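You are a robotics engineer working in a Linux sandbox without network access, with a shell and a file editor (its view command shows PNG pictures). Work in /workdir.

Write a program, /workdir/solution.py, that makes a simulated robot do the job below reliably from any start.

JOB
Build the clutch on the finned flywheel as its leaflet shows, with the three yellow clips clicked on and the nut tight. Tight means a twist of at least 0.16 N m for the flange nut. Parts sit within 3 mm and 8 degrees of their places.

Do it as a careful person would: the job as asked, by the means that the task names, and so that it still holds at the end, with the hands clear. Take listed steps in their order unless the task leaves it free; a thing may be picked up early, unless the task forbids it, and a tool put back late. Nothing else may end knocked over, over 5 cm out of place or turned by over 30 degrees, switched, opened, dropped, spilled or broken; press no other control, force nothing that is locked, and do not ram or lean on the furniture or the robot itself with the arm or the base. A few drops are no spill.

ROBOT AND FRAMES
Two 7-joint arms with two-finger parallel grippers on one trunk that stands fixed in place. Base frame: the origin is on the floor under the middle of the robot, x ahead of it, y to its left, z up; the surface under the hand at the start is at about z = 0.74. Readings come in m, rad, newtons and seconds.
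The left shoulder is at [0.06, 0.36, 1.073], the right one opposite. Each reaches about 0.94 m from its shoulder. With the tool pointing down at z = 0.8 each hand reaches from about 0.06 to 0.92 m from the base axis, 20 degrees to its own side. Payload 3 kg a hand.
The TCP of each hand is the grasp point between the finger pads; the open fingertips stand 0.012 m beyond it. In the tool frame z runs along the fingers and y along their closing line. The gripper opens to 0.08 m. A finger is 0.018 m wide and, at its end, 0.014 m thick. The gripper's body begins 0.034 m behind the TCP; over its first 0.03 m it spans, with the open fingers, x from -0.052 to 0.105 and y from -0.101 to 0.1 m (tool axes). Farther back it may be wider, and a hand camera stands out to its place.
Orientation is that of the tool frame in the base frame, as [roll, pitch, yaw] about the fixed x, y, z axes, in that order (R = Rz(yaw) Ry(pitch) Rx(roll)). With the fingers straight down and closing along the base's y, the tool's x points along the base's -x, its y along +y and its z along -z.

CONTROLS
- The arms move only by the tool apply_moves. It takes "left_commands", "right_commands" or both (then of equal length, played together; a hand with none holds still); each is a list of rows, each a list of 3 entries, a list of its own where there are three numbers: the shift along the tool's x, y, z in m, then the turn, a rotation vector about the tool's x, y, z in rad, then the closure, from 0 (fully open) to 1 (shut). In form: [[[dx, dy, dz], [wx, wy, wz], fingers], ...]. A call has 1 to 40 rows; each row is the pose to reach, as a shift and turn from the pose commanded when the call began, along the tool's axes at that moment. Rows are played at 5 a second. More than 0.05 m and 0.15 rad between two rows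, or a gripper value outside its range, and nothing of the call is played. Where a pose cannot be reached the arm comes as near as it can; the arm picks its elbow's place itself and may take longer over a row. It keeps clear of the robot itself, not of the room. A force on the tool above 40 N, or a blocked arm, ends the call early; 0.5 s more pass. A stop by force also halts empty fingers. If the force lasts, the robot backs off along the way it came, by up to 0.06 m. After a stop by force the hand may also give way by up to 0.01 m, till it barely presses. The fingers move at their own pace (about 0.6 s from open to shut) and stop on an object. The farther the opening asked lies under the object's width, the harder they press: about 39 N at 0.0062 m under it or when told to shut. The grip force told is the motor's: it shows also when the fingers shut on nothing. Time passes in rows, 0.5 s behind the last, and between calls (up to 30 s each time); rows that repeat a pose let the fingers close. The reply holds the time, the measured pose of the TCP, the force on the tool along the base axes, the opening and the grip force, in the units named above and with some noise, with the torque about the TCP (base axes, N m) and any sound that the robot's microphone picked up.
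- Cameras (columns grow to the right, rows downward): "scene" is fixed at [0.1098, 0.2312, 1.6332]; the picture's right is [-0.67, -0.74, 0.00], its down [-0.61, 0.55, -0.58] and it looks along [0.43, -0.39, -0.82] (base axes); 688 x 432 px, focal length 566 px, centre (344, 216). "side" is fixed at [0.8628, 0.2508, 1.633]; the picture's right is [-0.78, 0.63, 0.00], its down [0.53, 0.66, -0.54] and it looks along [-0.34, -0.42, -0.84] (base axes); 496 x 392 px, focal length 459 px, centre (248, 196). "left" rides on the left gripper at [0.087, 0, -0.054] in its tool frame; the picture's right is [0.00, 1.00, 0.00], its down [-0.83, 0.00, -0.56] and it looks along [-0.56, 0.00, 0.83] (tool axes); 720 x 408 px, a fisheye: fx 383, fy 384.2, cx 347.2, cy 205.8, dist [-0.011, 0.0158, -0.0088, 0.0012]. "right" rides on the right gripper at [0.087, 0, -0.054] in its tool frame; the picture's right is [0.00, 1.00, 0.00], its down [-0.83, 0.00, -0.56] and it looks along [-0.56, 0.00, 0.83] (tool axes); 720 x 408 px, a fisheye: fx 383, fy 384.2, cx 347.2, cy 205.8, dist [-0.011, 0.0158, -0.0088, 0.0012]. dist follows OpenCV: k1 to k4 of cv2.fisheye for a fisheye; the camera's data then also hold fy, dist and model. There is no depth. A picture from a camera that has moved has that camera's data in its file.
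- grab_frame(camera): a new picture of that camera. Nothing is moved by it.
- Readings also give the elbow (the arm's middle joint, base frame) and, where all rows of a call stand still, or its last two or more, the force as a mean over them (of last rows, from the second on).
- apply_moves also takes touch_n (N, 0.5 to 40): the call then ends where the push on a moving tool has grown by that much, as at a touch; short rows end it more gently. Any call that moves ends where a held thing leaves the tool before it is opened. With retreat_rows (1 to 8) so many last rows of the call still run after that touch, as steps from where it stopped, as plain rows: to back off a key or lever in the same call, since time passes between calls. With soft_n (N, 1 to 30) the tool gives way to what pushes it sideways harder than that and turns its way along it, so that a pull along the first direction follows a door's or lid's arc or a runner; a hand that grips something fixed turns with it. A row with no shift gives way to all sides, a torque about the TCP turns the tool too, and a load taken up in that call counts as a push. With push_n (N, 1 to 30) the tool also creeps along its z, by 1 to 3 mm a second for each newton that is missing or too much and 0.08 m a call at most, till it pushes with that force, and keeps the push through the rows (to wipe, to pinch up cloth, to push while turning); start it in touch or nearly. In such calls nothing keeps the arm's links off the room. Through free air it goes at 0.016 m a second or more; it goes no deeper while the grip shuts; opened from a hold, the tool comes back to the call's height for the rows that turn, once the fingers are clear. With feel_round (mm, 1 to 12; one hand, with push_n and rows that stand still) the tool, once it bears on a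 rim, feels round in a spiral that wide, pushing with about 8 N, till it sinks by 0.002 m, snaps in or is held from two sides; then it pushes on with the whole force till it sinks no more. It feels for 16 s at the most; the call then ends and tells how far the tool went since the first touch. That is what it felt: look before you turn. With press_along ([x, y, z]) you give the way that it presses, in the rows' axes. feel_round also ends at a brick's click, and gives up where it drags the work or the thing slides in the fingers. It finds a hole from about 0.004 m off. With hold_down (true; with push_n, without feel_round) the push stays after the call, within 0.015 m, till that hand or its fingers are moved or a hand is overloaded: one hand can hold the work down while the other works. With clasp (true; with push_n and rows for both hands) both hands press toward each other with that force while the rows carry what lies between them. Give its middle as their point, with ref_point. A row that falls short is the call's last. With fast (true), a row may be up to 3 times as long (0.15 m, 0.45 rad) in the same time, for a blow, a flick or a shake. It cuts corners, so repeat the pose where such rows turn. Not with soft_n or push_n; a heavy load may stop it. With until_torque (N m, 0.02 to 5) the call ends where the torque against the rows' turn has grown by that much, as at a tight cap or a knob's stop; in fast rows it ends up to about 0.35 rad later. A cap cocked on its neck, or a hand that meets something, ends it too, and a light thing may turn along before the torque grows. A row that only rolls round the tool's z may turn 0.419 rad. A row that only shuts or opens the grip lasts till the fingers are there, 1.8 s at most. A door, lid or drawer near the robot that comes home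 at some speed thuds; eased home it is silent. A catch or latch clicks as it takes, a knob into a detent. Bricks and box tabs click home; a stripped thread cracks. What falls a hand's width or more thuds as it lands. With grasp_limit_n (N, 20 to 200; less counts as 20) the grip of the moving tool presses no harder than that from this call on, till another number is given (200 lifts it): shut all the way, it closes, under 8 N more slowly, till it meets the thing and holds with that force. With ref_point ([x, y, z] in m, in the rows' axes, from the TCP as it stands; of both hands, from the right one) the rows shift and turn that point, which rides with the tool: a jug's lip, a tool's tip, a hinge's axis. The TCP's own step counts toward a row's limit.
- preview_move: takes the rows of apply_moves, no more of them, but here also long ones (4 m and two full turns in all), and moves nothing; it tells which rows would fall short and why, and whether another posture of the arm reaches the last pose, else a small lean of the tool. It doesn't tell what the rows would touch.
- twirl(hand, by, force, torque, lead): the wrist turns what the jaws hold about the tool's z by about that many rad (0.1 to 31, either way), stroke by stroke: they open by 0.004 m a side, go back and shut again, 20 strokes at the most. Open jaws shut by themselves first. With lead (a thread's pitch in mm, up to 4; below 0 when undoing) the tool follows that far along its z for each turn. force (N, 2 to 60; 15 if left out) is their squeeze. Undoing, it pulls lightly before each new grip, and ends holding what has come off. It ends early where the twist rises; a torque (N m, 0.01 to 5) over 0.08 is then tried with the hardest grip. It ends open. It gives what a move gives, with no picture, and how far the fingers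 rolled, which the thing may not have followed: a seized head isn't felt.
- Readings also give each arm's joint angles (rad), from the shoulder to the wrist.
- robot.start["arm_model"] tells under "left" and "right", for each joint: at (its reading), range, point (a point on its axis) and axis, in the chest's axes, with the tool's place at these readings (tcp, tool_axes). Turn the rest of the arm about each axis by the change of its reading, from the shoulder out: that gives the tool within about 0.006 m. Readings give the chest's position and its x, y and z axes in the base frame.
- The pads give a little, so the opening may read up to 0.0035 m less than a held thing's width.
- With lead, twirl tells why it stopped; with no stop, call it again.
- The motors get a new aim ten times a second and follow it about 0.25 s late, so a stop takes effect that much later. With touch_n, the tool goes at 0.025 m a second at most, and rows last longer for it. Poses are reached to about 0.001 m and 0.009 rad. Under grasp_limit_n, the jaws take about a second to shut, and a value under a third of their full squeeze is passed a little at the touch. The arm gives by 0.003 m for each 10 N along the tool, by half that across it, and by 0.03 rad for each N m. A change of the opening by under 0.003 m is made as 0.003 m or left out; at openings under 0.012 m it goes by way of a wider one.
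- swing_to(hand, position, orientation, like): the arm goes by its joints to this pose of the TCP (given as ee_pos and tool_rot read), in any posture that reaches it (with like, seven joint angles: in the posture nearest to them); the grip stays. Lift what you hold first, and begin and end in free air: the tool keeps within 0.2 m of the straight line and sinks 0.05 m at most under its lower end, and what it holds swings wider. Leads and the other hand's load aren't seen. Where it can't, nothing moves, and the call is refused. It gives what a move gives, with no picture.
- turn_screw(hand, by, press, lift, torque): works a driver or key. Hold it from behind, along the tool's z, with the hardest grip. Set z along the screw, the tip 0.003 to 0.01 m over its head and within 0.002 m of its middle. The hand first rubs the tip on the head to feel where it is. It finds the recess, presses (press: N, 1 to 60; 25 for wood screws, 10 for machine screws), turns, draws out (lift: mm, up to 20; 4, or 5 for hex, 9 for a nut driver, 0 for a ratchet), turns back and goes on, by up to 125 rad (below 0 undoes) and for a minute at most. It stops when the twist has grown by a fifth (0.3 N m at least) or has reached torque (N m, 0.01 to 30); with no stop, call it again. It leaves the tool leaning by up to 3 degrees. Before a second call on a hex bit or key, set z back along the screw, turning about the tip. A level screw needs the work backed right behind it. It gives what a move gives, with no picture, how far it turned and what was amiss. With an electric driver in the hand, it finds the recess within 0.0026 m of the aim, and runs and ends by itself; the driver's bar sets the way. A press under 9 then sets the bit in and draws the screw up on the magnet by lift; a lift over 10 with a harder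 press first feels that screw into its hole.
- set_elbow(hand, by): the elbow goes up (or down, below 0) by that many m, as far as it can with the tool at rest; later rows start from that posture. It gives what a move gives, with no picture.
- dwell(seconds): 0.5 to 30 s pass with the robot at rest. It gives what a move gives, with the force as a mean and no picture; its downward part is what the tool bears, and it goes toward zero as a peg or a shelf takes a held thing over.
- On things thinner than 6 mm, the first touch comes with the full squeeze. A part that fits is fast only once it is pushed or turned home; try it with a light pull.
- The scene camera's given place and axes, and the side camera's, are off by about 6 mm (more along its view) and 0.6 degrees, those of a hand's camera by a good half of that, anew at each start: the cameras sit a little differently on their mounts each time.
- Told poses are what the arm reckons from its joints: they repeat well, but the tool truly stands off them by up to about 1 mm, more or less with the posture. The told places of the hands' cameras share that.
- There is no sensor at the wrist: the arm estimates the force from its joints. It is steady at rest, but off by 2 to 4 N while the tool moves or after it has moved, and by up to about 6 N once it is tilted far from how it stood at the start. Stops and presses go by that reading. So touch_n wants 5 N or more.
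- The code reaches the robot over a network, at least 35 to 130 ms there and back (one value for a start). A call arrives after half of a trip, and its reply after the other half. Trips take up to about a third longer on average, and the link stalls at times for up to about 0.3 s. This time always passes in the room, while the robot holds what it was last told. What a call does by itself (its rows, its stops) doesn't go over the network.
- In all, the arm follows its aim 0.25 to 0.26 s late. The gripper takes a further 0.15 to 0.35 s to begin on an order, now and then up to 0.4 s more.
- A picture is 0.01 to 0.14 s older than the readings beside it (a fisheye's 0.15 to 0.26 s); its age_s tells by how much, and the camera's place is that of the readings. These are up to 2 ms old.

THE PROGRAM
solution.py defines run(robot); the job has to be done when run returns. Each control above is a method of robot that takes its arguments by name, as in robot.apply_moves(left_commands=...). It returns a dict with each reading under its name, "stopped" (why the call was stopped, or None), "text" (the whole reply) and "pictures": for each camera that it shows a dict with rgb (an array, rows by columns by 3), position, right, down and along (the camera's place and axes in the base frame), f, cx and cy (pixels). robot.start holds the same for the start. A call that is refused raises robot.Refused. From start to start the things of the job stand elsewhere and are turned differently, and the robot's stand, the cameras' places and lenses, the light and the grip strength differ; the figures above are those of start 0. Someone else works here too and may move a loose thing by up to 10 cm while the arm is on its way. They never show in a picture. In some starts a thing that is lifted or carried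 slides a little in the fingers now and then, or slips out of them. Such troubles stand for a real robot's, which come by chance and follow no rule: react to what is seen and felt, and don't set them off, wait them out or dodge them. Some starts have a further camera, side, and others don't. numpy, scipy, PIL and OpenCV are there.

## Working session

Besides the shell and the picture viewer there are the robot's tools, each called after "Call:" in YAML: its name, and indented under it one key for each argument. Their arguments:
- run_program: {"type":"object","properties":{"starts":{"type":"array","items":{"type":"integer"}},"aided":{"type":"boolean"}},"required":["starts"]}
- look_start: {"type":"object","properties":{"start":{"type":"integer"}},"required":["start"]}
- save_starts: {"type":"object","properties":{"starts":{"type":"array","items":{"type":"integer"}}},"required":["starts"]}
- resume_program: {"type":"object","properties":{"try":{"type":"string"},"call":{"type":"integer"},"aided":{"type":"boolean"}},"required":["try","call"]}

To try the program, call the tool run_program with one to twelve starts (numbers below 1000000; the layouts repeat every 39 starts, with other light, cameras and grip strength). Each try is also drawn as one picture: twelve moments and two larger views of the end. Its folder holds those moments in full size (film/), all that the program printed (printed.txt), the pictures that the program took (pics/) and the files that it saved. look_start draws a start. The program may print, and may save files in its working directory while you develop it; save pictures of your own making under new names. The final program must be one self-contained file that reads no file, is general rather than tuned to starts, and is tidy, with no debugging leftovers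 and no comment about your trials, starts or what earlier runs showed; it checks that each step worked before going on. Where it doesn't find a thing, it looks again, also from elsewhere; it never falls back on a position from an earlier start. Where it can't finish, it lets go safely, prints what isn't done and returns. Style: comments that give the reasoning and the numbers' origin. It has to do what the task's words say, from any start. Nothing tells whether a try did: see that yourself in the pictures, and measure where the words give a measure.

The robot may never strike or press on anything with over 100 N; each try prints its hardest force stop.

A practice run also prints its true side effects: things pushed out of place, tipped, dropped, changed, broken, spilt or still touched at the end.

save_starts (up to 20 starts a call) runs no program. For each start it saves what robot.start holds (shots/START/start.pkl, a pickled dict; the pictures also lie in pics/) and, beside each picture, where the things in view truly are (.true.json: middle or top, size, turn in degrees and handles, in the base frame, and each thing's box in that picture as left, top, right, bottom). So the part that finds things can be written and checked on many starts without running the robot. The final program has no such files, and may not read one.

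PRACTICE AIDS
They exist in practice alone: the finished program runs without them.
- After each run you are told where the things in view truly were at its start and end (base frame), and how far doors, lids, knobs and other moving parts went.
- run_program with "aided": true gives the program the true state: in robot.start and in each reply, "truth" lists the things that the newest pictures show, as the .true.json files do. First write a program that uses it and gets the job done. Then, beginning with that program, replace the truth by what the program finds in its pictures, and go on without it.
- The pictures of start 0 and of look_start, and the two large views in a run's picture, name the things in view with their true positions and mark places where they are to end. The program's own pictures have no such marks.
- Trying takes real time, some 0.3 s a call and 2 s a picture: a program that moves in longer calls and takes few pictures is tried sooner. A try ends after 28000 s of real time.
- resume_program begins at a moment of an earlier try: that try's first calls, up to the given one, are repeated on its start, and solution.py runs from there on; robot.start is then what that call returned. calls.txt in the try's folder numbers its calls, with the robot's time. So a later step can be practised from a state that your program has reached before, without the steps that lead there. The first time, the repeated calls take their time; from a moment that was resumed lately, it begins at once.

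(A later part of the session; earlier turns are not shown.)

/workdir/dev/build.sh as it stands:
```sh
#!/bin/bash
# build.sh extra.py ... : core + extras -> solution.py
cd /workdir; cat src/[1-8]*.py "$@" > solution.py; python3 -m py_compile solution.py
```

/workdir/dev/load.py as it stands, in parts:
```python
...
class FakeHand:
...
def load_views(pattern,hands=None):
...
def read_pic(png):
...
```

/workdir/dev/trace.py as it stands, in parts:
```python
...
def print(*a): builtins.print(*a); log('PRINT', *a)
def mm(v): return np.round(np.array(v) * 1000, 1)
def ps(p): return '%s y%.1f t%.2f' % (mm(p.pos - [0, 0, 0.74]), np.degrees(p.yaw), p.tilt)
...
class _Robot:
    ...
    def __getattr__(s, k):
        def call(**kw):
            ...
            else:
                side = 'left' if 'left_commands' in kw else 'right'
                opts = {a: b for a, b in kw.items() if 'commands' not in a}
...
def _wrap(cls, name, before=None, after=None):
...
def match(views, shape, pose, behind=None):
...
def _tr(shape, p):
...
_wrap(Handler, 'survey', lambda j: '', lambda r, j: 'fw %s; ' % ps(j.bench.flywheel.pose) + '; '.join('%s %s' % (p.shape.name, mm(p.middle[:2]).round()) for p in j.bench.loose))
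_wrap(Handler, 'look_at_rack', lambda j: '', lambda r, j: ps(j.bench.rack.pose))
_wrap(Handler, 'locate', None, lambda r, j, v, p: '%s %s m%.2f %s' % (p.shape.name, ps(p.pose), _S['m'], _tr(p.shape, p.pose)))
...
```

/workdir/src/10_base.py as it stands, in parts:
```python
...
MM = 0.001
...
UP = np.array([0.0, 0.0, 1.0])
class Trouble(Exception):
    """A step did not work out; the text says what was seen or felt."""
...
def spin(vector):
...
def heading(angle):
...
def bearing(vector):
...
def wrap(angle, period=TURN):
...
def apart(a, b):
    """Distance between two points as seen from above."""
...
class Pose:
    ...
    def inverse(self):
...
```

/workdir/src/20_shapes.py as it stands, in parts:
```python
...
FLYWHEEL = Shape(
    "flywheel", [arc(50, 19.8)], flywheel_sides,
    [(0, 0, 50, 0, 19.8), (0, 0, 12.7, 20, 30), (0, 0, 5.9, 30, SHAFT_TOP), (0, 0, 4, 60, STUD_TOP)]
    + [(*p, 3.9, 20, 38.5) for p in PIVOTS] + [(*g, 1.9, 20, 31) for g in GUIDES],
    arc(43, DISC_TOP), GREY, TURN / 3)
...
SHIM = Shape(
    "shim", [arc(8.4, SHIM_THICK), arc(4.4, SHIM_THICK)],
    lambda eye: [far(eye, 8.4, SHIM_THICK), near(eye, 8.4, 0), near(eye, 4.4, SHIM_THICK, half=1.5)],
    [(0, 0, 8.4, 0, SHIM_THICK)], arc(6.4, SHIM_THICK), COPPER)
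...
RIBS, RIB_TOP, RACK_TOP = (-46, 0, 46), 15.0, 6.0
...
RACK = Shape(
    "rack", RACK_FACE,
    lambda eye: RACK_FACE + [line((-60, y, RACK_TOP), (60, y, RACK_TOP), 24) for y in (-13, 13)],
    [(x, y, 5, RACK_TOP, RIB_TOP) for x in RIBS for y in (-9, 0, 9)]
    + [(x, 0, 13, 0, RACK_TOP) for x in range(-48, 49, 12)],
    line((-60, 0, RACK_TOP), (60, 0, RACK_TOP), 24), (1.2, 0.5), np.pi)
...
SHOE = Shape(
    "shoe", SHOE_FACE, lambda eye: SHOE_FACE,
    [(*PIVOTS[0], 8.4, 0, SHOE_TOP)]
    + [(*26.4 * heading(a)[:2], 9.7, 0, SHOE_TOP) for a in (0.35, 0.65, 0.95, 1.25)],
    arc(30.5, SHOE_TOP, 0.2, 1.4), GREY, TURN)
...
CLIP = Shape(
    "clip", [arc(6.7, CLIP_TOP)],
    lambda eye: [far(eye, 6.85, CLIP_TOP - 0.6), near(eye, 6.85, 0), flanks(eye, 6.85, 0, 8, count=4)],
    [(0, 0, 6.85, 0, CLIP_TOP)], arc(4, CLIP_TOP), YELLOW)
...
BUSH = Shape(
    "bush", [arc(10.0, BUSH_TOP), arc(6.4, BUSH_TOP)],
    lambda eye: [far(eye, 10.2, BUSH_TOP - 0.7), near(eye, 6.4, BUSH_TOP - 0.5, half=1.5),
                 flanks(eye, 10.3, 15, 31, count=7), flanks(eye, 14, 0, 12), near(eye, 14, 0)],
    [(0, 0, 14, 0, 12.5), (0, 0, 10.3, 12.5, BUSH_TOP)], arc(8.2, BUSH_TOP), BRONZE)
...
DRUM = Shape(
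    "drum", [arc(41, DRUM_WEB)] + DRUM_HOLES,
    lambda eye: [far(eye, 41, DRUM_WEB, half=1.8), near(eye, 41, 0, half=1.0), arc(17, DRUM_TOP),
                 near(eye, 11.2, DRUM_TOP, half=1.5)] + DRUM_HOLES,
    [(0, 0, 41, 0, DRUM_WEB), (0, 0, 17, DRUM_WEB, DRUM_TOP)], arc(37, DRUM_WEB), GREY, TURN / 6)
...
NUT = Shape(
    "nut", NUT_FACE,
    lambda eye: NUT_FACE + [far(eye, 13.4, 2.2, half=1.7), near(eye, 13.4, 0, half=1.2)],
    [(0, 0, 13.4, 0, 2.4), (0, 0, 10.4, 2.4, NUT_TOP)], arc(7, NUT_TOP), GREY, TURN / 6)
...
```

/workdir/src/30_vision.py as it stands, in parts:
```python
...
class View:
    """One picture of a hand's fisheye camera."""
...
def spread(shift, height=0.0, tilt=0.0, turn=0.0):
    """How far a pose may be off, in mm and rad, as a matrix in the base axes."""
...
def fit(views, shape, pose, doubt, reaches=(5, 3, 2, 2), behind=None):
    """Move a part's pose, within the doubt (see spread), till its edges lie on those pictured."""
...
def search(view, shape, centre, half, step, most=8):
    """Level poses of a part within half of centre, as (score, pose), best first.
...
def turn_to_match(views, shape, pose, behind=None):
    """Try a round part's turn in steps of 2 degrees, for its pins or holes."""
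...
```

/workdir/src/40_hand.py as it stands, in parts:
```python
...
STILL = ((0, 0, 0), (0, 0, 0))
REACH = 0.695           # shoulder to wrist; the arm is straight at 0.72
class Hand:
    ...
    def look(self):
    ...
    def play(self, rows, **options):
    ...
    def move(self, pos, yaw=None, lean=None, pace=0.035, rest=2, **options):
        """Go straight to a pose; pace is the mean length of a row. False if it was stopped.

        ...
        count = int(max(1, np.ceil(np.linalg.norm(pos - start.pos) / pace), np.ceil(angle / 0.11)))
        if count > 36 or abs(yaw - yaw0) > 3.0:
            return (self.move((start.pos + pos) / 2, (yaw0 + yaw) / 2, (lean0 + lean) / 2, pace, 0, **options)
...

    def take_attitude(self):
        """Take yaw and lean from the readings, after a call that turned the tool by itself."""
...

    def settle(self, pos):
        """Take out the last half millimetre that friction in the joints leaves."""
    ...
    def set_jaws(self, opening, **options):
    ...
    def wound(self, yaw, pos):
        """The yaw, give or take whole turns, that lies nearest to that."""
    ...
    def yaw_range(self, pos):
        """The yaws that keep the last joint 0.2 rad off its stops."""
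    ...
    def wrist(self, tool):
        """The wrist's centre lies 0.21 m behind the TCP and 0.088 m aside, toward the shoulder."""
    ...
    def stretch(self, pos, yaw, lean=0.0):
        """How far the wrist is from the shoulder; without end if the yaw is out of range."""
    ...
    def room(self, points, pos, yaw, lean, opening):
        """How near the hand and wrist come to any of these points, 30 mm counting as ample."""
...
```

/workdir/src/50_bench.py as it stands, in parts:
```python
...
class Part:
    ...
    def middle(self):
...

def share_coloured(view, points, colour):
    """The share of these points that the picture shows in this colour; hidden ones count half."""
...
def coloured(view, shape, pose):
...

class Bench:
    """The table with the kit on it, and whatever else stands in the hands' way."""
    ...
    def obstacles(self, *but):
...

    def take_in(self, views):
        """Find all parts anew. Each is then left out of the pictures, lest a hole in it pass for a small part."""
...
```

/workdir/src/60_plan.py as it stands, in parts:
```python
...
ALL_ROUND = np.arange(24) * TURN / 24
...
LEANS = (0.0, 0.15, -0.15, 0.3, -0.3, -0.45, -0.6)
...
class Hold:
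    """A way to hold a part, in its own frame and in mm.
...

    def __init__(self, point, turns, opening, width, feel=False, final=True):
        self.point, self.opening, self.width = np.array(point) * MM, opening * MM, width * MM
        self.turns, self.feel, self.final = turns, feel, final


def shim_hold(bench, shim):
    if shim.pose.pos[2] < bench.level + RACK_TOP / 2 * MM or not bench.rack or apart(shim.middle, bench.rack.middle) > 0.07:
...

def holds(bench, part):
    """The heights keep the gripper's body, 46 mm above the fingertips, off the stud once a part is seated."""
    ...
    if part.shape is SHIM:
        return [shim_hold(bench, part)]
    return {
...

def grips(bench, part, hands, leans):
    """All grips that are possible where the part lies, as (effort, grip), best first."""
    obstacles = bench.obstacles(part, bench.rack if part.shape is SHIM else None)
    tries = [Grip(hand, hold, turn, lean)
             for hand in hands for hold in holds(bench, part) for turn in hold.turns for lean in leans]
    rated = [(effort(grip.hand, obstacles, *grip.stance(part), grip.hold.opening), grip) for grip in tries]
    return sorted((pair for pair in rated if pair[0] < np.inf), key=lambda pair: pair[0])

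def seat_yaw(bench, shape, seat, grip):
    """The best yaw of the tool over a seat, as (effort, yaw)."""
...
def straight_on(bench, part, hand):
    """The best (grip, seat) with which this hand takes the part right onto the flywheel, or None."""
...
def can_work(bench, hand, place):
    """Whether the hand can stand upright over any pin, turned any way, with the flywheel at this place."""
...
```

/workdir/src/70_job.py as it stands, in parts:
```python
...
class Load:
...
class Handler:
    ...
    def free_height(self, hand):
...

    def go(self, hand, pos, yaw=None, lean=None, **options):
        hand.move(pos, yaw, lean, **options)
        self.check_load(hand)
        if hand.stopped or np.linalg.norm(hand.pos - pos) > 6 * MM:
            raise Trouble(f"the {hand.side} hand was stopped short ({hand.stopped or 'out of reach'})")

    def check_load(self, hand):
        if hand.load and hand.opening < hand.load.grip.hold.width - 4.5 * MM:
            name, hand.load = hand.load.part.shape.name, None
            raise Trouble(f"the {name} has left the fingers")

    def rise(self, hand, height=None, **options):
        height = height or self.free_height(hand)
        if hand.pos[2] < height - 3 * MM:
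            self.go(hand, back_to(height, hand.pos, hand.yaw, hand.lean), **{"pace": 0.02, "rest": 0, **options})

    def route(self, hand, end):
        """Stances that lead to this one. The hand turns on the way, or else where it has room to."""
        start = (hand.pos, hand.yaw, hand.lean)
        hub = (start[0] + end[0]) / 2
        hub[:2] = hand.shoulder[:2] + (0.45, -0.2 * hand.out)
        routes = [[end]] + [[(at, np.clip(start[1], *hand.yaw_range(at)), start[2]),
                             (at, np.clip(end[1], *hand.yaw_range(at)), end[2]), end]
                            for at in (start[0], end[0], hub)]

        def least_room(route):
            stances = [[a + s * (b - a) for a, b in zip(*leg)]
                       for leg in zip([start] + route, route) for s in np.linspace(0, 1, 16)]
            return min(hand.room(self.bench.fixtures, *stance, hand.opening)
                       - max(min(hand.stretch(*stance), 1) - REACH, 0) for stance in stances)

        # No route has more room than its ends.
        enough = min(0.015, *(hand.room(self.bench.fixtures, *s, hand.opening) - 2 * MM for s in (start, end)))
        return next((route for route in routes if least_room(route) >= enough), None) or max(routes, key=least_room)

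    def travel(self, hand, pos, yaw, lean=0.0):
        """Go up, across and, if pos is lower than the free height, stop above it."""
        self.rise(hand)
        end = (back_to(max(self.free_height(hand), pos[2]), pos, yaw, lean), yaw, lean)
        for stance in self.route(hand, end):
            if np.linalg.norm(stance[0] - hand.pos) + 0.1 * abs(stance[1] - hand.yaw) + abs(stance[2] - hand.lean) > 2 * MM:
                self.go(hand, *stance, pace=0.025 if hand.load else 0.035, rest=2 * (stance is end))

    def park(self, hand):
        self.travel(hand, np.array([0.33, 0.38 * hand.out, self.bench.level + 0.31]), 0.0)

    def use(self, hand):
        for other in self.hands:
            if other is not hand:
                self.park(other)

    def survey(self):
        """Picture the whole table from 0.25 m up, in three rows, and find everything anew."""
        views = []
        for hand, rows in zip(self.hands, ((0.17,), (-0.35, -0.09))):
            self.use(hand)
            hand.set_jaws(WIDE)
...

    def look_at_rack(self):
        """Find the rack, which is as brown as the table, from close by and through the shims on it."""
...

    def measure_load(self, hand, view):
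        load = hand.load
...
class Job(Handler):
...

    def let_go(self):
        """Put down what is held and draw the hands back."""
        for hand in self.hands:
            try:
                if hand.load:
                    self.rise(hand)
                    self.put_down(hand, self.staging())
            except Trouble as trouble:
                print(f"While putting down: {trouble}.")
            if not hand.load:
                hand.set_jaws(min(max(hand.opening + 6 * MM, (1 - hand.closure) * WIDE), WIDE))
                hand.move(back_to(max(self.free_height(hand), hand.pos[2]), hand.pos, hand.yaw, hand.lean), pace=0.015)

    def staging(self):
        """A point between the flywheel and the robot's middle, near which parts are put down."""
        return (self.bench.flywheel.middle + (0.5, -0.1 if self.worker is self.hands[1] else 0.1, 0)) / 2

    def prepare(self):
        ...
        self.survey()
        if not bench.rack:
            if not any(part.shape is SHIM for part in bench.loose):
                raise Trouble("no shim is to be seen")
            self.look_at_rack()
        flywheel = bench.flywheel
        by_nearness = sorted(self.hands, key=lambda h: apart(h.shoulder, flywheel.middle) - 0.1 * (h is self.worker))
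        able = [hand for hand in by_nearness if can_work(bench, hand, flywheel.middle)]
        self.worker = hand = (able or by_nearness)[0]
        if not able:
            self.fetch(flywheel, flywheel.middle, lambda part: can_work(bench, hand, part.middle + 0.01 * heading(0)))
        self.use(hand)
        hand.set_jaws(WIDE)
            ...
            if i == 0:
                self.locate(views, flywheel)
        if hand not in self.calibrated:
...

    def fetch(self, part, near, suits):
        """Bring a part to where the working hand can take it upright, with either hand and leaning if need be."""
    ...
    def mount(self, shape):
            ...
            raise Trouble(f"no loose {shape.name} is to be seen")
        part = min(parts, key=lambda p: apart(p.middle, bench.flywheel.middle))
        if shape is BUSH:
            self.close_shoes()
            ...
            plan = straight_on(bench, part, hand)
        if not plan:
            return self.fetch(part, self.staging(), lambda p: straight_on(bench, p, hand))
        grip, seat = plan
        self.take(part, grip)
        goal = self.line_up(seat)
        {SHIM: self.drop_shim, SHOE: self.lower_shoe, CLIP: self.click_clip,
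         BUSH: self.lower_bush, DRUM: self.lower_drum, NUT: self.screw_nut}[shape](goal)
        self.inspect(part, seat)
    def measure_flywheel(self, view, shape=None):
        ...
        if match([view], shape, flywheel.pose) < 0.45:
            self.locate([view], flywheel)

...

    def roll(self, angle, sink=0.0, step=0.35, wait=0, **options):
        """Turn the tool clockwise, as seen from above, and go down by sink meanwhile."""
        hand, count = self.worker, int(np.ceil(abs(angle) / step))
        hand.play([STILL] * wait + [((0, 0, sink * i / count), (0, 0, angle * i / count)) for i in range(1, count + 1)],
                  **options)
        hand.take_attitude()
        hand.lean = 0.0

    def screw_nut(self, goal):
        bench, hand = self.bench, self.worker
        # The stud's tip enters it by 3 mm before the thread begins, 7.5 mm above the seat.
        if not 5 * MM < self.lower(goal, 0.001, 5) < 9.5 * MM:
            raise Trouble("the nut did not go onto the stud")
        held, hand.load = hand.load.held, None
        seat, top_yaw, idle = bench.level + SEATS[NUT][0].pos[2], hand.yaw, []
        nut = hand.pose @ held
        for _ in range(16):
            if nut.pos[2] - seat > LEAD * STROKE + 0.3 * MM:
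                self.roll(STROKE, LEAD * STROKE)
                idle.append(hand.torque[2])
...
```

```bash
cd /workdir; cut -c1-210 runs/019_start46/log.txt | sed -n '151,172p'; cat > tmp/sw.py <<'E'
import re,sys,numpy as np,pickle
st=pickle.load(open('/workdir/shots/0/start.pkl','rb')); m=st['arm_model']['right']
for k in ('at','point','axis','tcp'): print(k,np.round(m[k],3).tolist())
last=None
for l in open(sys.argv[1]):
    a=re.search(r'\. r \[([^\]]*)\]',l)
    if a: last=np.array(a.group(1).split(),float)/1000+[0,0,0.74]
    if re.search(r'\. l \[',l): last=None
    a=re.search(r'pic (\d+) yaw (\S+) lean (\S+) elbow \[([^\]]*)\]',l)
    if a and last is not None and int(a.group(1))<60:
        e=np.array(a.group(4).split(),float); S=np.array([0.06,-0.36,1.073]); d=last-S; az=np.arctan2(d[1],d[0]); W=last+[0,0,0.21]-0.088*np.array([np.cos(az),np.sin(az),0])
        u=(W-S)/np.linalg.norm(W-S); n=np.array([-np.sin(az),np.cos(az),0]); up=np.cross(u,n); v=e-S
        print('%s:r%.2f y-az%.1f sw%.0f'%(a.group(1),np.hypot(*d[:2]),float(a.group(2))-az,np.degrees(np.arctan2(v@n,v@up))),end=' | ')
E
python3 tmp/sw.py runs/019_start40/log.txt;  python3 tmp/sw.py runs/019_start46/log.txt | tail -1
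```

```text
 102   135  mount ======== shim
 102   135   fetch shim
 102   135    examine shim [595.5  85.   13.9] y-0.0 t0.07 right yaw 3.14 lean -0.45 feel 0
 103   136     . r [ 648.1 -136.9  109.4] o26.6 F [-0.7, 0.1, -1.2] Tz -0.03  
 104   141     . r [604.4 -25.9 102.8] o26.6 F [-0.2, -2.3, -0.7] Tz -0.03  
 105   146     . r [561.2  85.3  95.7] o26.6 F [-0.3, -2.3, -1.3] Tz 0.22  
 106   146     look -> pic 35 yaw 3.14 lean -0.45 elbow [ 0.28 -0.23  1.28]
 107   147     . r [580.5  85.   56.7] o26.6 F [1.4, -2.3, -1.0] Tz 0.19  
 108   147     look -> pic 36 yaw 3.14 lean -0.45 elbow [ 0.3  -0.22  1.25]
 108   147     locate -> shim [595.5  85.5  13.2] y-0.2 t0.04 m0.92 TRUTH-est [-0.  0.  2.] tilt 0
 108   147    take shim [595.5  85.5  13.2] y-0.2 t0.04 right yaw 3.14 lean -0.60 feel 0
 109   148     . r [561.1  85.2  96.4] o26.6 F [0.8, -1.2, -0.9] Tz 0.03  
 110   150     . r [546.   85.7  96.2] o26.6 F [-1.1, -1.3, -0.1] Tz 0.14  
 111   151     . r [571.5  85.5  55.3] o26.6 F [-0.2, -3.2, -0.7] Tz 0.31  
 112   151     look -> pic 37 yaw 3.14 lean -0.60 elbow [ 0.28 -0.2   1.25]
 113   152     . r [578.2  84.3  48.7] o26.6 F [0.0, -3.1, -0.2] Tz 0.22  
 114   153     . r [577.8  86.4  48.7] o26.6 F [0.1, -1.4, 0.1] Tz 0.29  
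 115   154     . r [577.8  86.4  47.7] o26.6 F [1.1, -1.4, -1.1] Tz 0.13  
 116   156     . r [593.   84.8  26.5] o26.6 F [0.0, -2.6, 0.0] Tz 0.29 {'touch_n': 8} 
 117   158     . r [593.   84.8  26.5] o15.7 F [0.1, -2.7, 0.4] Tz 0.3  
 118   160     . r [582.7  84.7  41.6] o15.7 F [-1.1, -2.0, -0.5] Tz 0.12  
 119   160         truth new copper shim [0.585, 0.085, 0.771] -90.0 1
at [0.076, -0.22, 0.077, 2.274, 0.019, 1.087, 0.142]
point [[0.06, -0.36, 0.0], [0.06, -0.36, 0.0], [-0.009, -0.365, 0.308], [0.071, -0.353, 0.326], [0.445, -0.298, 0.221], [0.445, -0.298, 0.221], [0.532, -0.285, 0.114]]
axis [[0.0, 0.0, 1.0], [-0.076, 0.997, 0.0], [-0.218, -0.016, 0.976], [-0.151, 0.988, -0.017], [0.876, 0.126, -0.465], [-0.142, 0.99, 0.0], [0.0, 0.0, -1.0]]
tcp [0.532, -0.285, 0.014]
5:r0.31 y-az-0.0 sw1 | 6:r0.45 y-az-0.0 sw-0 | 7:r0.58 y-az-0.0 sw-1 | 8:r0.71 y-az-0.0 sw-1 | 9:r0.76 y-az-0.4 sw-6 | 10:r0.64 y-az-0.4 sw-2 | 11:r0.53 y-az-0.5 sw0 | 12:r0.41 y-az-0.7 sw4 | 15:r0.66 y-az0.1 sw1 | 16:r0.65 y-az-1.3 sw11 | 17:r0.65 y-az1.5 sw-9 | 18:r0.63 y-az2.9 sw-21 | 23:r0.31 y-az-0.0 sw17 | 24:r0.45 y-az-0.0 sw8 | 25:r0.58 y-az-0.0 sw-7 | 26:r0.71 y-az-0.0 sw-18 | 27:r0.76 y-az-0.4 sw-23 | 28:r0.64 y-az-0.4 sw-18 | 29:r0.52 y-az-0.5 sw-1 | 30:r0.41 y-az-0.7 sw17 | 31:r0.61 y-az0.1 sw-18 | 32:r0.60 y-az-1.3 sw-10 | 33:r0.60 y-az1.5 sw-33 | 34:r0.58 y-az2.9 sw-43 | 5:r0.31 y-az-0.0 sw-1 | 6:r0.45 y-az-0.0 sw-0 | 7:r0.58 y-az-0.0 sw-1 | 8:r0.71 y-az-0.0 sw2 | 9:r0.76 y-az-0.4 sw1 | 10:r0.64 y-az-0.4 sw-2 | 11:r0.52 y-az-0.5 sw0 | 12:r0.41 y-az-0.7 sw4 | 13:r0.67 y-az-0.0 sw-9 | 14:r0.67 y-az0.1 sw-8 | 15:r0.63 y-az0.1 sw-6 | 16:r0.62 y-az-1.3 sw3 | 17:r0.62 y-az1.5 sw-16 | 18:r0.60 y-az2.9 sw-24 | 19:r0.66 y-az1.0 sw-14 | 20:r0.65 y-az1.0 sw-15 | 21:r0.66 y-az1.0 sw-18 | 22:r0.66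 y-az1.0 sw-15 | 23:r0.63 y-az3.4 sw-29 | 24:r0.64 y-az3.4 sw-31 | 25:r0.64 y-az3.4 sw-33 | 26:r0.60 y-az3.4 sw-27 | 27:r0.67 y-az-0.6 sw-5 | 28:r0.67 y-az-0.6 sw-3 | 29:r0.67 y-az-0.6 sw-5 | 30:r0.67 y-az-0.6 sw-2 | 31:r0.61 y-az-0.8 sw1 | 32:r0.60 y-az-0.8 sw1 | 33:r0.60 y-az-0.8 sw0 | 34:r0.63 y-az-0.8 sw2 | 35:r0.67 y-az2.4 sw-13 | 36:r0.68 y-az2.4 sw-14 | 37:r0.68 y-az2.4 sw-7 | 38:r0.69 y-az2.4 sw-8 | 43:r0.31 y-az-0.0 sw20 | 44:r0.45 y-az-0.0 sw7 | 45:r0.58 y-az-0.0 sw-10 | 46:r0.71 y-az-0.0 sw-22 | 47:r0.76 y-az-0.4 sw-27 | 48:r0.64 y-az-0.4 sw-20 | 49:r0.52 y-az-0.5 sw-2 | 50:r0.41 y-az-0.7 sw19 | 51:r0.63 y-az0.1 sw-22 | 52:r0.33 y-az-0.1 sw3 | 53:r0.33 y-az-0.1 sw-7 | 54:r0.34 y-az-0.1 sw-9 | 55:r0.34 y-az-0.1 sw-9 | 56:r0.62 y-az1.4 sw-34 | 57:r0.61 y-az1.4 sw-34 | 58:r0.61 y-az1.4 sw-34 | 59:r0.61 y-az1.4 sw-34 | 
```

```bash
cd /workdir; cat > dev/exp10.py <<'E'

def run(robot):
    np.set_printoptions(suppress=True,linewidth=200)
    L,A=Hand(robot,'left'),Hand(robot,'right'); T=[0]
    rd=A.read
    def read(rep): rd(rep); T[0]=rep['t']
    A.read=read
    def say(tag):
        W=A.wrist(A.pose); S=A.shoulder; u=(W-S)/np.linalg.norm(W-S); n=heading(bearing(u)+np.pi/2); v=A.elbow-S
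        print(tag,'t%.1f'%T[0],(A.pos*1000).round(1),'yaw %.2f sw %.0f'%(A.yaw,np.degrees(np.arctan2(v@n,v@np.cross(u,n)))),A.joints.round(2),A.stopped or '')
    def roll(a,step=0.4,dz=0):
        n=int(np.ceil(abs(a)/step)); A.play([((0,0,dz*i/n),(0,0,-a*i/n)) for i in range(1,n+1)]); A.take_attitude(); A.lean=0.0
    L.move(np.array([0.33,0.38,1.05]))
    A.move(np.array([0.63,-0.13,0.87])); say('start')
    roll(3.4); say('roll+'); roll(-4.8); say('roll-'); roll(4.8,0.11*1.2); say('slow roll+'); roll(-4.8,0.35,0.001); say('roll- dz'); roll(4.8); say('roll+')
    A.move(np.array([0.48,-0.1,0.87])); say('in'); A.move(np.array([0.55,0.1,0.87])); say('left'); A.move(np.array([0.7,-0.1,0.87])); say('out')
    A.read(robot.set_elbow(hand='right',by=0.2)); say('elbow up')
    roll(-3.2); say('roll-')
    for i in range(2):
        for p in ((0.4,-0.2),(0.45,0.15),(0.7,-0.05),(0.72,-0.3)):
            A.move(np.array([*p,0.87])); say('mv')
    A.read(robot.set_elbow(hand='right',by=0.2)); say('elbow up')
    A.read(robot.set_elbow(hand='right',by=0.2)); say('elbow up')
    A.move(np.array([0.5,-0.15,0.87])); say('mv'); A.move(np.array([0.52,-0.15,0.87]),2.0); say('mixed')
    A.read(robot.set_elbow(hand='right',by=0.2)); say('elbow up'); A.move(np.array([0.7,-0.15,0.87])); say('mv')
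    print(list(robot.dwell(seconds=0.5).keys()))
E
dev/build.sh dev/exp10.py
```

```text
(no output)
```

Call:
run_program:
  starts: [0]
  aided: true

```text
start 0: the program ran to its end; ended at 73 s after 27 calls; force stops 0; side effects: none; picture: runs/020_start0/film.png
truly, at the start (base frame, m): finned flywheel middle [0.431, -0.136, 0.776], turned -100.0 degrees; copper shim middle [0.595, 0.086, 0.756], turned -90.0 degrees; clutch shoe middle [0.563, -0.233, 0.746], turned -167.0 degrees; copper shim middle [0.591, 0.052, 0.751], turned -98.0 degrees; clutch shoe middle [0.666, -0.113, 0.746], turned 10.0 degrees; copper shim middle [0.594, 0.01, 0.747], turned -93.0 degrees; clutch shoe middle [0.465, 0.036, 0.746], turned -29.0 degrees; bronze bush middle [0.549, -0.318, 0.756], turned -179.0 degrees; clutch drum middle [0.708, -0.422, 0.76], turned -175.0 degrees; pivot clip middle [0.72, -0.232, 0.744], turned 33.0 degrees; pivot clip middle [0.783, -0.221, 0.744], turned 154.0 degrees; pivot clip middle [0.535, -0.074, 0.744], turned 118.0 degrees; flange nut middle [0.691, -0.046, 0.747], turned 120.0 degrees; valve cap middle [0.595, 0.281, 0.751], turned -90.0 degrees; valve cap middle [0.595, 0.353, 0.751], turned -90.0 degrees; inlet strainer middle [0.68, 0.32, 0.766], turned -90.0 degrees
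truly, at the end (base frame, m): finned flywheel middle [0.431, -0.136, 0.776], turned -100.0 degrees; copper shim middle [0.595, 0.086, 0.756], turned -90.0 degrees; clutch shoe middle [0.563, -0.233, 0.746], turned -167.0 degrees; copper shim middle [0.591, 0.052, 0.751], turned -98.0 degrees; clutch shoe middle [0.666, -0.113, 0.746], turned 10.0 degrees; copper shim middle [0.594, 0.01, 0.747], turned -93.0 degrees; clutch shoe middle [0.465, 0.036, 0.746], turned -29.0 degrees; bronze bush middle [0.549, -0.318, 0.756], turned -179.0 degrees; clutch drum middle [0.708, -0.422, 0.76], turned -175.0 degrees; pivot clip middle [0.72, -0.232, 0.744], turned 33.0 degrees; pivot clip middle [0.783, -0.221, 0.744], turned 154.0 degrees; pivot clip middle [0.535, -0.074, 0.744], turned 118.0 degrees; flange nut middle [0.691, -0.046, 0.747], turned 120.0 degrees; clutch leaflet middle [0.911, -0.118, 0.873], turned -90.0 degrees; valve cap middle [0.595, 0.353, 0.751], turned -90.0 degrees; valve cap middle [0.595, 0.425, 0.751], turned -90.0 degrees
  0.47 -0.12  1.98  0.09  0.7   1.73] 
slow roll+ t19.0 [ 629.8 -129.9  870.3] yaw 3.41 sw -26 [-0.32  0.62  0.75  1.95 -0.58  0.8  -2.65] 
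roll- dz t22.4 [ 629.4 -129.8  868.4] yaw -1.41 sw 4 [ 0.5   0.47 -0.12  1.97  0.09  0.7   1.74] 
roll+ t25.4 [ 629.6 -129.7  868.4] yaw 3.41 sw -26 [-0.32  0.63  0.74  1.94 -0.59  0.8  -2.64] 
in t27.4 [ 480.4 -100.2  870.5] yaw 3.41 sw -17 [-0.41  0.33  0.92  2.4  -0.48  0.59 -2.51] 
left t29.8 [549.6 100.7 869.6] yaw 3.41 sw -31 [ 0.14  0.78  0.73  1.69 -0.63  0.92 -2.29] 
out t32.3 [ 699.2 -100.1  869.2] yaw 3.41 sw -31 [-0.18  0.81  0.69  1.6  -0.59  0.95 -2.69] 
elbow up t33.8 [ 699.5 -100.4  869.5] yaw 3.41 sw -7 [ 0.24  0.68  0.17  1.63 -0.13  0.85 -2.94] 
roll- t36.2 [699.5 -99.6 869.2] yaw 0.20 sw 17 [ 0.73  0.72 -0.41  1.62  0.35  0.88 -0.01] 
mv t39.2 [ 400.1 -201.1  870.5] yaw 0.20 sw -3 [ 0.96 -0.1  -0.55  2.8  -0.11  0.42  0.31] 
mv t42.5 [450.9 149.2 869.3] yaw 0.20 sw 10 [ 1.18  0.56 -0.28  1.85  0.21  0.76  0.58] 
mv t45.5 [700.  -49.6 869.5] yaw 0.20 sw 15 [ 0.71  0.76 -0.32  1.51  0.28  0.92  0.1 ] 
mv t48.1 [ 721.1 -299.3  869.7] yaw 0.20 sw 15 [ 0.45  0.64 -0.4   1.75  0.33  0.82 -0.31] 
mv t51.1 [ 399.4 -200.2  870.6] yaw 0.20 sw -2 [ 0.8  -0.09 -0.37  2.81 -0.08  0.42  0.29] 
mv t54.2 [451.1 150.2 869.7] yaw 0.20 sw 6 [ 1.07  0.55 -0.17  1.86  0.13  0.75  0.63] 
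mv t57.2 [698.8 -51.5 869.3] yaw 0.20 sw 10 [ 0.63  0.74 -0.22  1.52  0.2   0.9   0.14] 
mv t59.8 [ 719.3 -300.4  870.1] yaw 0.20 sw 11 [ 0.35  0.61 -0.29  1.76  0.23  0.8  -0.25] 
elbow up t60.6 [ 719.2 -300.4  870. ] yaw 0.20 sw 11 [ 0.35  0.61 -0.29  1.76  0.23  0.8  -0.25] 
elbow up t61.5 [ 719.3 -300.4  870. ] yaw 0.20 sw 11 [ 0.35  0.61 -0.29  1.76  0.23  0.8  -0.25] 
mv t64.1 [ 500.  -150.7  870.5] yaw 0.20 sw 3 [ 0.73  0.18 -0.28  2.44  0.1   0.52  0.17] 
mixed t68.5 [ 520.1 -149.6  870.4] yaw 2.00 sw 0 [ 0.46  0.22 -0.03  2.38 -0.    0.55 -1.57] 
elbow up t69.3 [ 520.1 -149.5  870.4] yaw 2.00 sw 0 [ 0.46  0.22 -0.03  2.38 -0.    0.55 -1.57] 
mv t71.5 [ 700.3 -149.2  869.2] yaw 2.00 sw 2 [ 0.37  0.62 -0.06  1.71  0.06  0.82 -1.72] 
['stopped', 'text', 't', 'left_ee_pos', 'left_tool_rot', 'left_contact_force', 'left_mean force', 'left_torque', 'left_opening', 'left_grasp_force', 'left_joint angles', 'left_elbow', 'right_ee_pos', 'right_tool_rot', 'right_contact_force', 'right_mean force', 'right_torque', 'right_opening', 'right_grasp_force', 'right_joint angles', 'right_elbow', 'chest position', 'chest axes', 'truth', 'pictures']
```

```bash
cd /workdir; head -14 runs/020_start0/printed.txt
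```

```text
start t5.5 [ 629.7 -130.1  869.6] yaw -0.00 sw -5 [ 0.23  0.48  0.16  1.97 -0.11  0.7   0.46] 
roll+ t7.9 [ 629.2 -129.7  870.1] yaw 3.41 sw -26 [-0.31  0.62  0.74  1.95 -0.58  0.8  -2.65] 
roll- t11.0 [ 629.8 -130.2  869.5] yaw -1.40 sw 3 [ 0.49  0.47 -0.12  1.98  0.09  0.7   1.73] 
slow roll+ t19.0 [ 629.8 -129.9  870.3] yaw 3.41 sw -26 [-0.32  0.62  0.75  1.95 -0.58  0.8  -2.65] 
roll- dz t22.4 [ 629.4 -129.8  868.4] yaw -1.41 sw 4 [ 0.5   0.47 -0.12  1.97  0.09  0.7   1.74] 
roll+ t25.4 [ 629.6 -129.7  868.4] yaw 3.41 sw -26 [-0.32  0.63  0.74  1.94 -0.59  0.8  -2.64] 
in t27.4 [ 480.4 -100.2  870.5] yaw 3.41 sw -17 [-0.41  0.33  0.92  2.4  -0.48  0.59 -2.51] 
left t29.8 [549.6 100.7 869.6] yaw 3.41 sw -31 [ 0.14  0.78  0.73  1.69 -0.63  0.92 -2.29] 
out t32.3 [ 699.2 -100.1  869.2] yaw 3.41 sw -31 [-0.18  0.81  0.69  1.6  -0.59  0.95 -2.69] 
elbow up t33.8 [ 699.5 -100.4  869.5] yaw 3.41 sw -7 [ 0.24  0.68  0.17  1.63 -0.13  0.85 -2.94] 
roll- t36.2 [699.5 -99.6 869.2] yaw 0.20 sw 17 [ 0.73  0.72 -0.41  1.62  0.35  0.88 -0.01] 
mv t39.2 [ 400.1 -201.1  870.5] yaw 0.20 sw -3 [ 0.96 -0.1  -0.55  2.8  -0.11  0.42  0.31] 
mv t42.5 [450.9 149.2 869.3] yaw 0.20 sw 10 [ 1.18  0.56 -0.28  1.85  0.21  0.76  0.58] 
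mv t45.5 [700.  -49.6 869.5] yaw 0.20 sw 15 [ 0.71  0.76 -0.32  1.51  0.28  0.92  0.1 ] 
```

```bash
cd /workdir; python3 - <<'E'
def sub(f,a,b,new):
    s=open(f).read(); i=s.index(a); j=s.index(b,i) if b else len(s); open(f,'w').write(s[:i]+new+s[j:])
def rep(f,a,b):
    s=open(f).read(); assert a in s,a; open(f,'w').write(s.replace(a,b))
H,P,J='src/40_hand.py','src/60_plan.py','src/70_job.py'
rep(H,'''        if count > 36 or abs(yaw - yaw0) > 3.0:''','''        if count > 36:''')
sub(H,"    def take_attitude","    def settle",'''    def roll(self, angle, sink=0.0, step=0.35, wait=0, **options):
        """Turn the upright tool clockwise, as seen from above, and go down by sink meanwhile."""
        shares = np.linspace(0, 1, int(np.ceil(abs(angle) / step)) + 1)[1:]
        self.play([STILL] * wait + [((0, 0, s * sink), (0, 0, s * angle)) for s in shares], **options)
        self.take_attitude()

    def take_attitude(self):
        """Take yaw and lean from the readings; a lean within the arm's accuracy counts as none."""
        ahead = bearing(self.pose.axes[:, 1]) - np.pi / 2
        self.yaw = self.wound(ahead, self.pos)
        self.lean = np.round(np.arcsin(self.pose.axes[:, 2] @ heading(ahead)) / 0.05) * 0.05

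    def tuck_elbow(self):
        """Turning the tool swings the elbow aside, and there may be a wall 0.2 m outside the shoulder."""
        outward = self.out * heading(bearing(self.pos - self.shoulder) + np.pi / 2)
        if (self.elbow - self.shoulder) @ outward > 0.04:
            self.read(self.robot.set_elbow(hand=self.side, by=0.2))

''')
sub(J,"    def route","    def survey",'''    def route(self, hand, end):
        """Stances that lead to this one. For a wide turn the hand stops upright where it has room."""
        start = (hand.pos, hand.yaw, hand.lean)
        hub = np.append(hand.shoulder[:2] + (0.45, -0.2 * hand.out), max(hand.pos[2], end[0][2]))
        routes = [[end]] * (abs(end[1] - hand.yaw) < 0.6)
        routes += [[(at, np.clip(yaw, *hand.yaw_range(at)), 0.0) for yaw in (hand.yaw, end[1])] + [end]
                   for at in (hand.pos, end[0], hub)]

        def least_room(route):
            stances = [[a + s * (b - a) for a, b in zip(*leg)]
                       for leg in zip([start] + route, route) for s in np.linspace(0.02, 0.98, 16)]
            return min(hand.room(self.bench.fixtures, *stance, hand.opening)
                       - max(min(hand.stretch(*stance), 1) - REACH, 0) for stance in stances)

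        # No route has more room than its ends.
        enough = min(0.015, *(hand.room(self.bench.fixtures, *s, hand.opening) - 2 * MM for s in (start, end)))
        return next((route for route in routes if least_room(route) >= enough), None) or max(routes, key=least_room)

    def travel(self, hand, pos, yaw, lean=0.0):
        """Go up, across and, if pos is lower than the free height, stop above it."""
        self.rise(hand)
        end = (back_to(max(self.free_height(hand), pos[2]), pos, yaw, lean), yaw, lean)
        for stance in self.route(hand, end):
            while apart(stance[0], hand.pos) < 5 * MM and stance[2] == hand.lean == 0 and abs(stance[1] - hand.yaw) > 0.3:
                hand.roll(np.clip(hand.yaw - stance[1], -1.75, 1.75))
                self.check(hand)
                hand.tuck_elbow()
            if stance is end or np.linalg.norm(stance[0] - hand.pos) > 5 * MM or stance[2] != hand.lean:
                self.go(hand, *stance, pace=0.028 if hand.load else 0.036, rest=2 * (stance is end))
                hand.tuck_elbow()

    def park(self, hand):
        pos = np.array([0.33, 0.38 * hand.out, self.bench.level + 0.31])
        if np.linalg.norm(hand.pos - pos) > 0.02:
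            self.travel(hand, pos, 0.0)

    def use(self, hand):
        for other in self.hands:
            if other is not hand:
                self.park(other)

''')
sub(J,"    def go(self","    def rise",'''    def go(self, hand, pos, yaw=None, lean=None, **options):
        hand.move(pos, yaw, lean, **options)
        self.check(hand)
        if np.linalg.norm(hand.pos - pos) > 6 * MM:
            raise Trouble(f"the {hand.side} hand did not get where it was sent")

    def check(self, hand):
        self.check_load(hand)
        if hand.stopped:
            raise Trouble(hand.stopped)

    def check_load(self, hand):
        if hand.load and hand.opening < hand.load.grip.hold.width - 4.5 * MM:
            name, hand.load = hand.load.part.shape.name, None
            raise Trouble(f"the {name} has left the fingers")

''')
sub(J,"    def look_at_rack","    def measure_load",'''    def look_at_shims(self):
        """Picture the shims closely from two sides, which tells how each lies. The rack is found by them."""
        bench = self.bench
        shims = sorted((part for part in bench.loose if part.shape is SHIM), key=lambda part: part.middle[1])
        while shims:
            centre = np.append(shims[len(shims) // 2].middle[:2], bench.level)
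            hand = min(self.hands, key=lambda h: apart(h.shoulder, centre) - 0.1 * (h.side == "right"))
            self.use(hand)
            yaw, views = bearing(centre - hand.shoulder), []
            for aside in (0.035, -0.035):
                self.travel(hand, centre + 0.13 * UP + aside * heading(yaw + np.pi / 2), yaw)
                views.append(hand.look())
            bench.rack = bench.rack or find_rack(views, centre)
            for shim in [shim for shim in shims if apart(shim.middle, centre) < 0.075]:
                shims.remove(shim)
                shim.pose = bench.find_rest(views, shim)

    def locate(self, view, part):
        """Measure a part that should be within 15 mm of where it was seen last."""
        shape, starts = part.shape, [part.pose]
        for _, pose in search(view, shape, part.middle, 0.015, max(0.4 * MM, shape.radius / 70), 2):
            if part is self.bench.flywheel:
                pose = turn_to_match([view], shape, pose)
            elif shape.period:
                pose = Pose.flat(pose.pos, part.yaw + wrap(pose.yaw - part.yaw, shape.period))
            starts.append(pose if shape.period else Pose(pose.pos, part.pose.axes))
        pose = max((fit([view], shape, start, on_table(shape)) for start in starts), key=lambda p: match([view], shape, p))
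        if match([view], shape, pose) < 0.5 or not coloured(view, shape, pose):
            raise Trouble(f"the {shape.name} is not where it was")
        part.pose = pose

    def examine(self, part, grip):
        """Hover over a part as for this grip, and measure it and its neighbours."""
        hand = grip.hand
        self.use(hand)
        self.travel(hand, *grip.stance(part))
        view = hand.look()
        self.locate(view, part)
        for other in self.bench.loose:
            if other is not part and apart(other.middle, part.middle) < 0.09:
                pose = fit([view], other.shape, other.pose, on_table(other.shape), (10, 6, 3, 2))
                if match([view], other.shape, pose) > 0.7:
                    other.pose = pose

    def take(self, part, grip):
        hand, shape, hold = grip.hand, part.shape, grip.hold
        self.use(hand)
        hand.set_jaws(hold.opening)
        pos, yaw, lean = grip.stance(part)
        if apart(back_to(hand.pos[2], pos, yaw, lean), hand.pos) > 0.01 or abs(yaw - hand.yaw) + abs(lean - hand.lean) > 0.1:
            self.travel(hand, pos, yaw, lean)
        # The last picture is taken with the fingertips still 12 mm or more above the part.
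        low = pos[2] + max(shape.height - hold.point[2] + 0.012, 0.03)
        self.go(hand, back_to(low, pos, yaw, lean), yaw, lean, pace=0.02)
        view = hand.look()
        part.pose = fit([view], shape, part.pose, on_table(shape))
        if match([view], shape, part.pose) < 0.4:
            raise Trouble(f"the {shape.name} is not where it was")
        pos, yaw, lean = grip.stance(part)
        self.go(hand, back_to(low - 0.008, pos, yaw, lean), yaw, lean, rest=0)
        if hold.feel:
            self.go(hand, back_to(pos[2] + 3 * MM, pos, yaw, lean), pace=0.004, rest=0, touch_n=8)
            if hand.move(pos - 4 * MM * UP, pace=0.0006, touch_n=5):
                raise Trouble("the fingertips found nothing under the shim")
        else:
            self.go(hand, pos, pace=0.004, rest=1, touch_n=8)
        hand.set_jaws(0.0)
        if not -4 * MM < hand.opening - hold.width < 2 * MM:
            raise Trouble(f"the jaws closed to {hand.opening / MM:.1f} mm on the {shape.name}")
        held = hand.pose.inverse() @ part.pose
        held.pos[1] -= (hand.pose.inverse()(Pose.flat(part.pose.pos, part.yaw)(hold.point)))[1]   # the jaws centre it
        hand.load = Load(part, grip, held)
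        self.go(hand, back_to(hand.pos[2] + 0.015, hand.pos, hand.yaw, lean), pace=0.005)
        self.measure_load(hand, hand.look())

''')
sub(J,"    def roll(self","    def screw_nut","")
s=open(J).read().replace("self.roll(","hand.roll("); open(J,'w').write(s)
sub(J,"    def let_go","    def staging",'''    def let_go(self):
        """Put down what is held and draw the hands back."""
        for hand in self.hands:
            try:
                if hand.load:
                    self.rise(hand)
                    self.put_down(hand, self.staging())
            except Trouble as trouble:
                print(f"While putting down: {trouble}.")
            if not hand.load and hand.pos[2] < self.free_height(hand) - 3 * MM:
                if hand.closure == 1:
                    hand.set_jaws(hand.opening + 8 * MM)
                hand.move(back_to(self.free_height(hand), hand.pos, hand.yaw, hand.lean), pace=0.015)
            hand.tuck_elbow()

''')
sub(J,"        if not bench.rack:\n            if not any","        flywheel = bench.flywheel\n        by_near","        self.look_at_shims()\n")
rep(J,'''        if not able:
            self.fetch(flywheel, flywheel.middle, lambda part: can_work(bench, hand, part.middle + 0.01 * heading(0)))
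''','''        if not able or any(in_the_way(bench, part, self.hands) is flywheel for part in bench.loose):
            self.fetch(flywheel, flywheel.middle, self.suits_flywheel)
''')
rep(J,'''    def fetch(self''','''    def suits_flywheel(self, flywheel):
        """A place that stays good even if the flywheel is set down 10 mm off."""
        return (can_work(self.bench, self.worker, flywheel.middle + (0.01, 0, 0))
                and not any(in_the_way(self.bench, part, self.hands) is flywheel for part in self.bench.loose))

    def fetch(self''')
rep(J,"self.locate(views, flywheel)","self.locate(views[0], flywheel)")
rep(J,"self.locate([view], flywheel)","self.locate(view, flywheel)")
rep(J,'''        if not plan:
            return self.fetch(part''','''        if not plan:
            other = in_the_way(bench, part, self.hands)
            if other is bench.flywheel:
                raise Trouble(f"the flywheel stands too near a {shape.name}")
            if other:
                return self.fetch(other, self.staging(), lambda p: straight_on(bench, p, hand))
            return self.fetch(part''')
rep(J,'''        part = min(parts, key=lambda p: apart(p.middle, bench.flywheel.middle))
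''','''        part = min(parts, key=lambda p: (not straight_on(bench, p, hand), apart(p.middle, bench.flywheel.middle)))
''')
sub(P,"def shim_hold","def holds",'''def shim_holds(bench, shim):
    if not bench.on_rack(shim.middle):
        return [Hold((0, 0, 0), ALL_ROUND, 24, 16.8, feel=True)]
    ends, off, flat = bench.rack.yaw + np.array([0, np.pi]), bench.off_rib(shim.middle), shim.pose.tilt < 0.1
    if flat and abs(off) < 7:
        # It overhangs its rib, so the fingertips can go below it if they close along the rack.
        return [Hold((0, 0, -2), ends + np.pi / 2, 24, 16.8), Hold((0, 0, 0), ends, 22, 16.8, feel=True, cost=2)]
    # Between the ribs the jaws close across the rack, 1.5 mm clear of the nearest rib.
    shift = np.sign(off) * max(15.5 - abs(off), 0) * heading(bench.rack.yaw)
    return [Hold(shift - 2 * (not flat) * UP, ends, 22, 16.8, feel=flat, final=flat)]


''')
rep(P,"return [shim_hold(bench, part)]","return shim_holds(bench, part)")
rep(P,"feel=False, final=True):","feel=False, final=True, cost=0):")
rep(P,"self.turns, self.feel, self.final = turns, feel, final","self.turns, self.feel, self.final, self.cost = turns, feel, final, cost")
rep(P,"def grips(bench, part, hands, leans):","def grips(bench, part, hands, leans, without=None):")
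rep(P,"bench.obstacles(part, bench.rack if","bench.obstacles(part, without, bench.rack if")
rep(P,'''grip.hold.opening), grip) for grip in tries]''','''grip.hold.opening) + grip.hold.cost, grip)
             for grip in tries]''')
rep(P,"def seat_yaw(",'''def in_the_way(bench, part, hands):
    """The neighbour that keeps the hands from a part, if there is one."""
    if not grips(bench, part, hands, LEANS):
        for other in sorted([bench.flywheel] + bench.loose, key=lambda p: apart(p.middle, part.middle))[1:4]:
            if grips(bench, part, hands, LEANS, other):
                return other


def seat_yaw(''')
B='src/50_bench.py'
rep(B,"class Bench:",'''def find_rack(views, near):
    poses = [fit(views, RACK, pose, on_table(RACK))
             for view in views for _, pose in search(view, RACK, near, 0.075, 0.7 * MM, 3)]
    pose = max(poses, key=lambda p: match(views, RACK, p), default=None)
    if pose is None or match(views, RACK, pose) < 0.35:
        raise Trouble("the shims' rack is not to be seen")
    return Part(RACK, pose)


class Bench:''')
rep(B,"def share_coloured",'''def on_table(shape):
    """The doubt in the pose of a part whose height is known."""
    return spread(3, 0.1, 0, 0.05 * bool(shape.period))


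def share_coloured''')
rep(B,"    def take_in(",'''    def on_rack(self, point):
        return (abs(self.rack.pose.inverse()(point)[:2]) < (0.062, 0.014)).all()

    def off_rib(self, point):
        """How far along the rack a point lies from the middle of the nearest rib, in mm."""
        return min((self.rack.pose.inverse()(point)[0] / MM - rib for rib in RIBS), key=abs)

    def find_rest(self, views, shim):
        """How a shim lies: flat on the table, the rack or a rib, or leaning on a rib at 35 degrees."""
        poses = []
        for height, tilt in ((0, 0), (RACK_TOP, 0), (RIB_TOP, 0), (10.5, 0.6), (10.5, -0.6)):
            centre = np.append(shim.middle[:2], self.level + height * MM)
            for _, pose in search(views[0], SHIM, centre, 0.015, 0.4 * MM, 2):
                pose = Pose(pose.pos, spin(tilt * self.rack.pose.axes[:, 1]))
                poses.append(fit(views, SHIM, pose, spread(3, 0.5, 0.1 * bool(tilt))))
                poses[-1].pos[2] = centre[2]
        pose = max(poses, key=lambda p: match(views, SHIM, fit(views, SHIM, p, spread(1, 1))), default=None)
        if pose is None or not coloured(views[0], SHIM, pose):
            raise Trouble("a shim is not where it was")
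        return pose

    def take_in(''')
T='dev/trace.py'
rep(T,"_wrap(Handler, 'look_at_rack', lambda j: '', lambda r, j: ps(j.bench.rack.pose))","_wrap(Handler, 'look_at_shims', None, lambda r, j: ps(j.bench.rack.pose))\n_wrap(Bench, 'find_rest', None, lambda r, b, v, s: '%s m%.2f %s' % (ps(r), match(v, SHIM, r), _tr(SHIM, r)))")
rep(T,"side = 'left' if 'left_commands' in kw else 'right'","side = 'left' if 'left_commands' in kw or kw.get('hand') == 'left' else 'right'")
E
dev/build.sh dev/trace.py
cat > dev/replay.py <<'E'
exec(open('/workdir/dev/load.py').read())
SH={s.name:s for s in (FLYWHEEL,SHIM,SHOE,CLIP,BUSH,DRUM,NUT,RACK)}
_P=lambda p: Pose(p[0],np.array(p[1]))
def run_views(run,pics):
    """views with the state the program had when it took them"""
    rows={d['pic']:d for d in map(json.loads,open(run+'/views.jsonl'))}
    pngs=[p for p in sorted(glob.glob(run+'/pics/*.png'),key=lambda p:int(os.path.basename(p).split('_')[0])) if not os.path.basename(p).startswith('000_')]
    out=[]
    for n in (pics if pics is not None else rows):
        d=rows[n]; h=FakeHand(d); h.mount=_P(d['mount']); h.pose=_P(d['pose']); h.wood=d['wood'] and complex(*d['wood'])
        v=View(h,read_pic(pngs[n-1])); v.d=d; v.name=str(n)
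        v.seated=[(SH[s],_P(p)) for s,p in d['seated']]; v.fw=d['fw'] and _P(d['fw']); v.loose=[Part(SH[s],_P(p)) for s,p in d['loose']]
        v.load=d['load'] and (SH[d['load'][0]],v.tool@_P(d['load'][1])); v.rack=d['rack'] and Part(RACK,_P(d['rack'])); out.append(v)
    return out
E
cat > tmp/h1.py <<'E'
exec(open('/workdir/dev/replay.py').read())
for run in ('runs/019_start40','runs/019_start46'):
    vs=run_views(run,[13,14]); b=Bench(); sh=[p for p in vs[0].loose if p.shape is SHIM]
    b.rack=find_rack(vs,np.append(sorted(sh,key=lambda p:p.middle[1])[1].middle[:2],0.74))
    for s in sh:
        p=b.find_rest(vs,s); print(p.pos,p.tilt,match(vs,SHIM,p))
vs=load_views('runs/007_start0/v005*.pkl')+load_views('runs/007_start0/v013*.pkl')
for v in vs: v.hand.wood=np.median(v.chroma[v.clear>0],axis=0)@(1,1j)
for c in ((0.594,0.01),(0.591,0.052)):
    p=b.find_rest(vs,Part(SHIM,Pose((*c,0.75)))); print(p.pos,p.tilt,match(vs,SHIM,p))
E
python3 tmp/h1.py
```

```text
[0.5951 0.0864 0.755 ] 0.0 0.8076923076923077
[ 0.5949 -0.0054  0.755 ] 0.0 0.782051282051282Traceback (most recent call last):
  File "/workdir/tmp/h1.py", line 6, in <module>
    p=b.find_rest(vs,s); print(p.pos,p.tilt,match(vs,SHIM,p))
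  File "/workdir/src/50_bench.py", line 114, in find_rest
    raise Trouble("a shim is not where it was")
Trouble: a shim is not where it was
```

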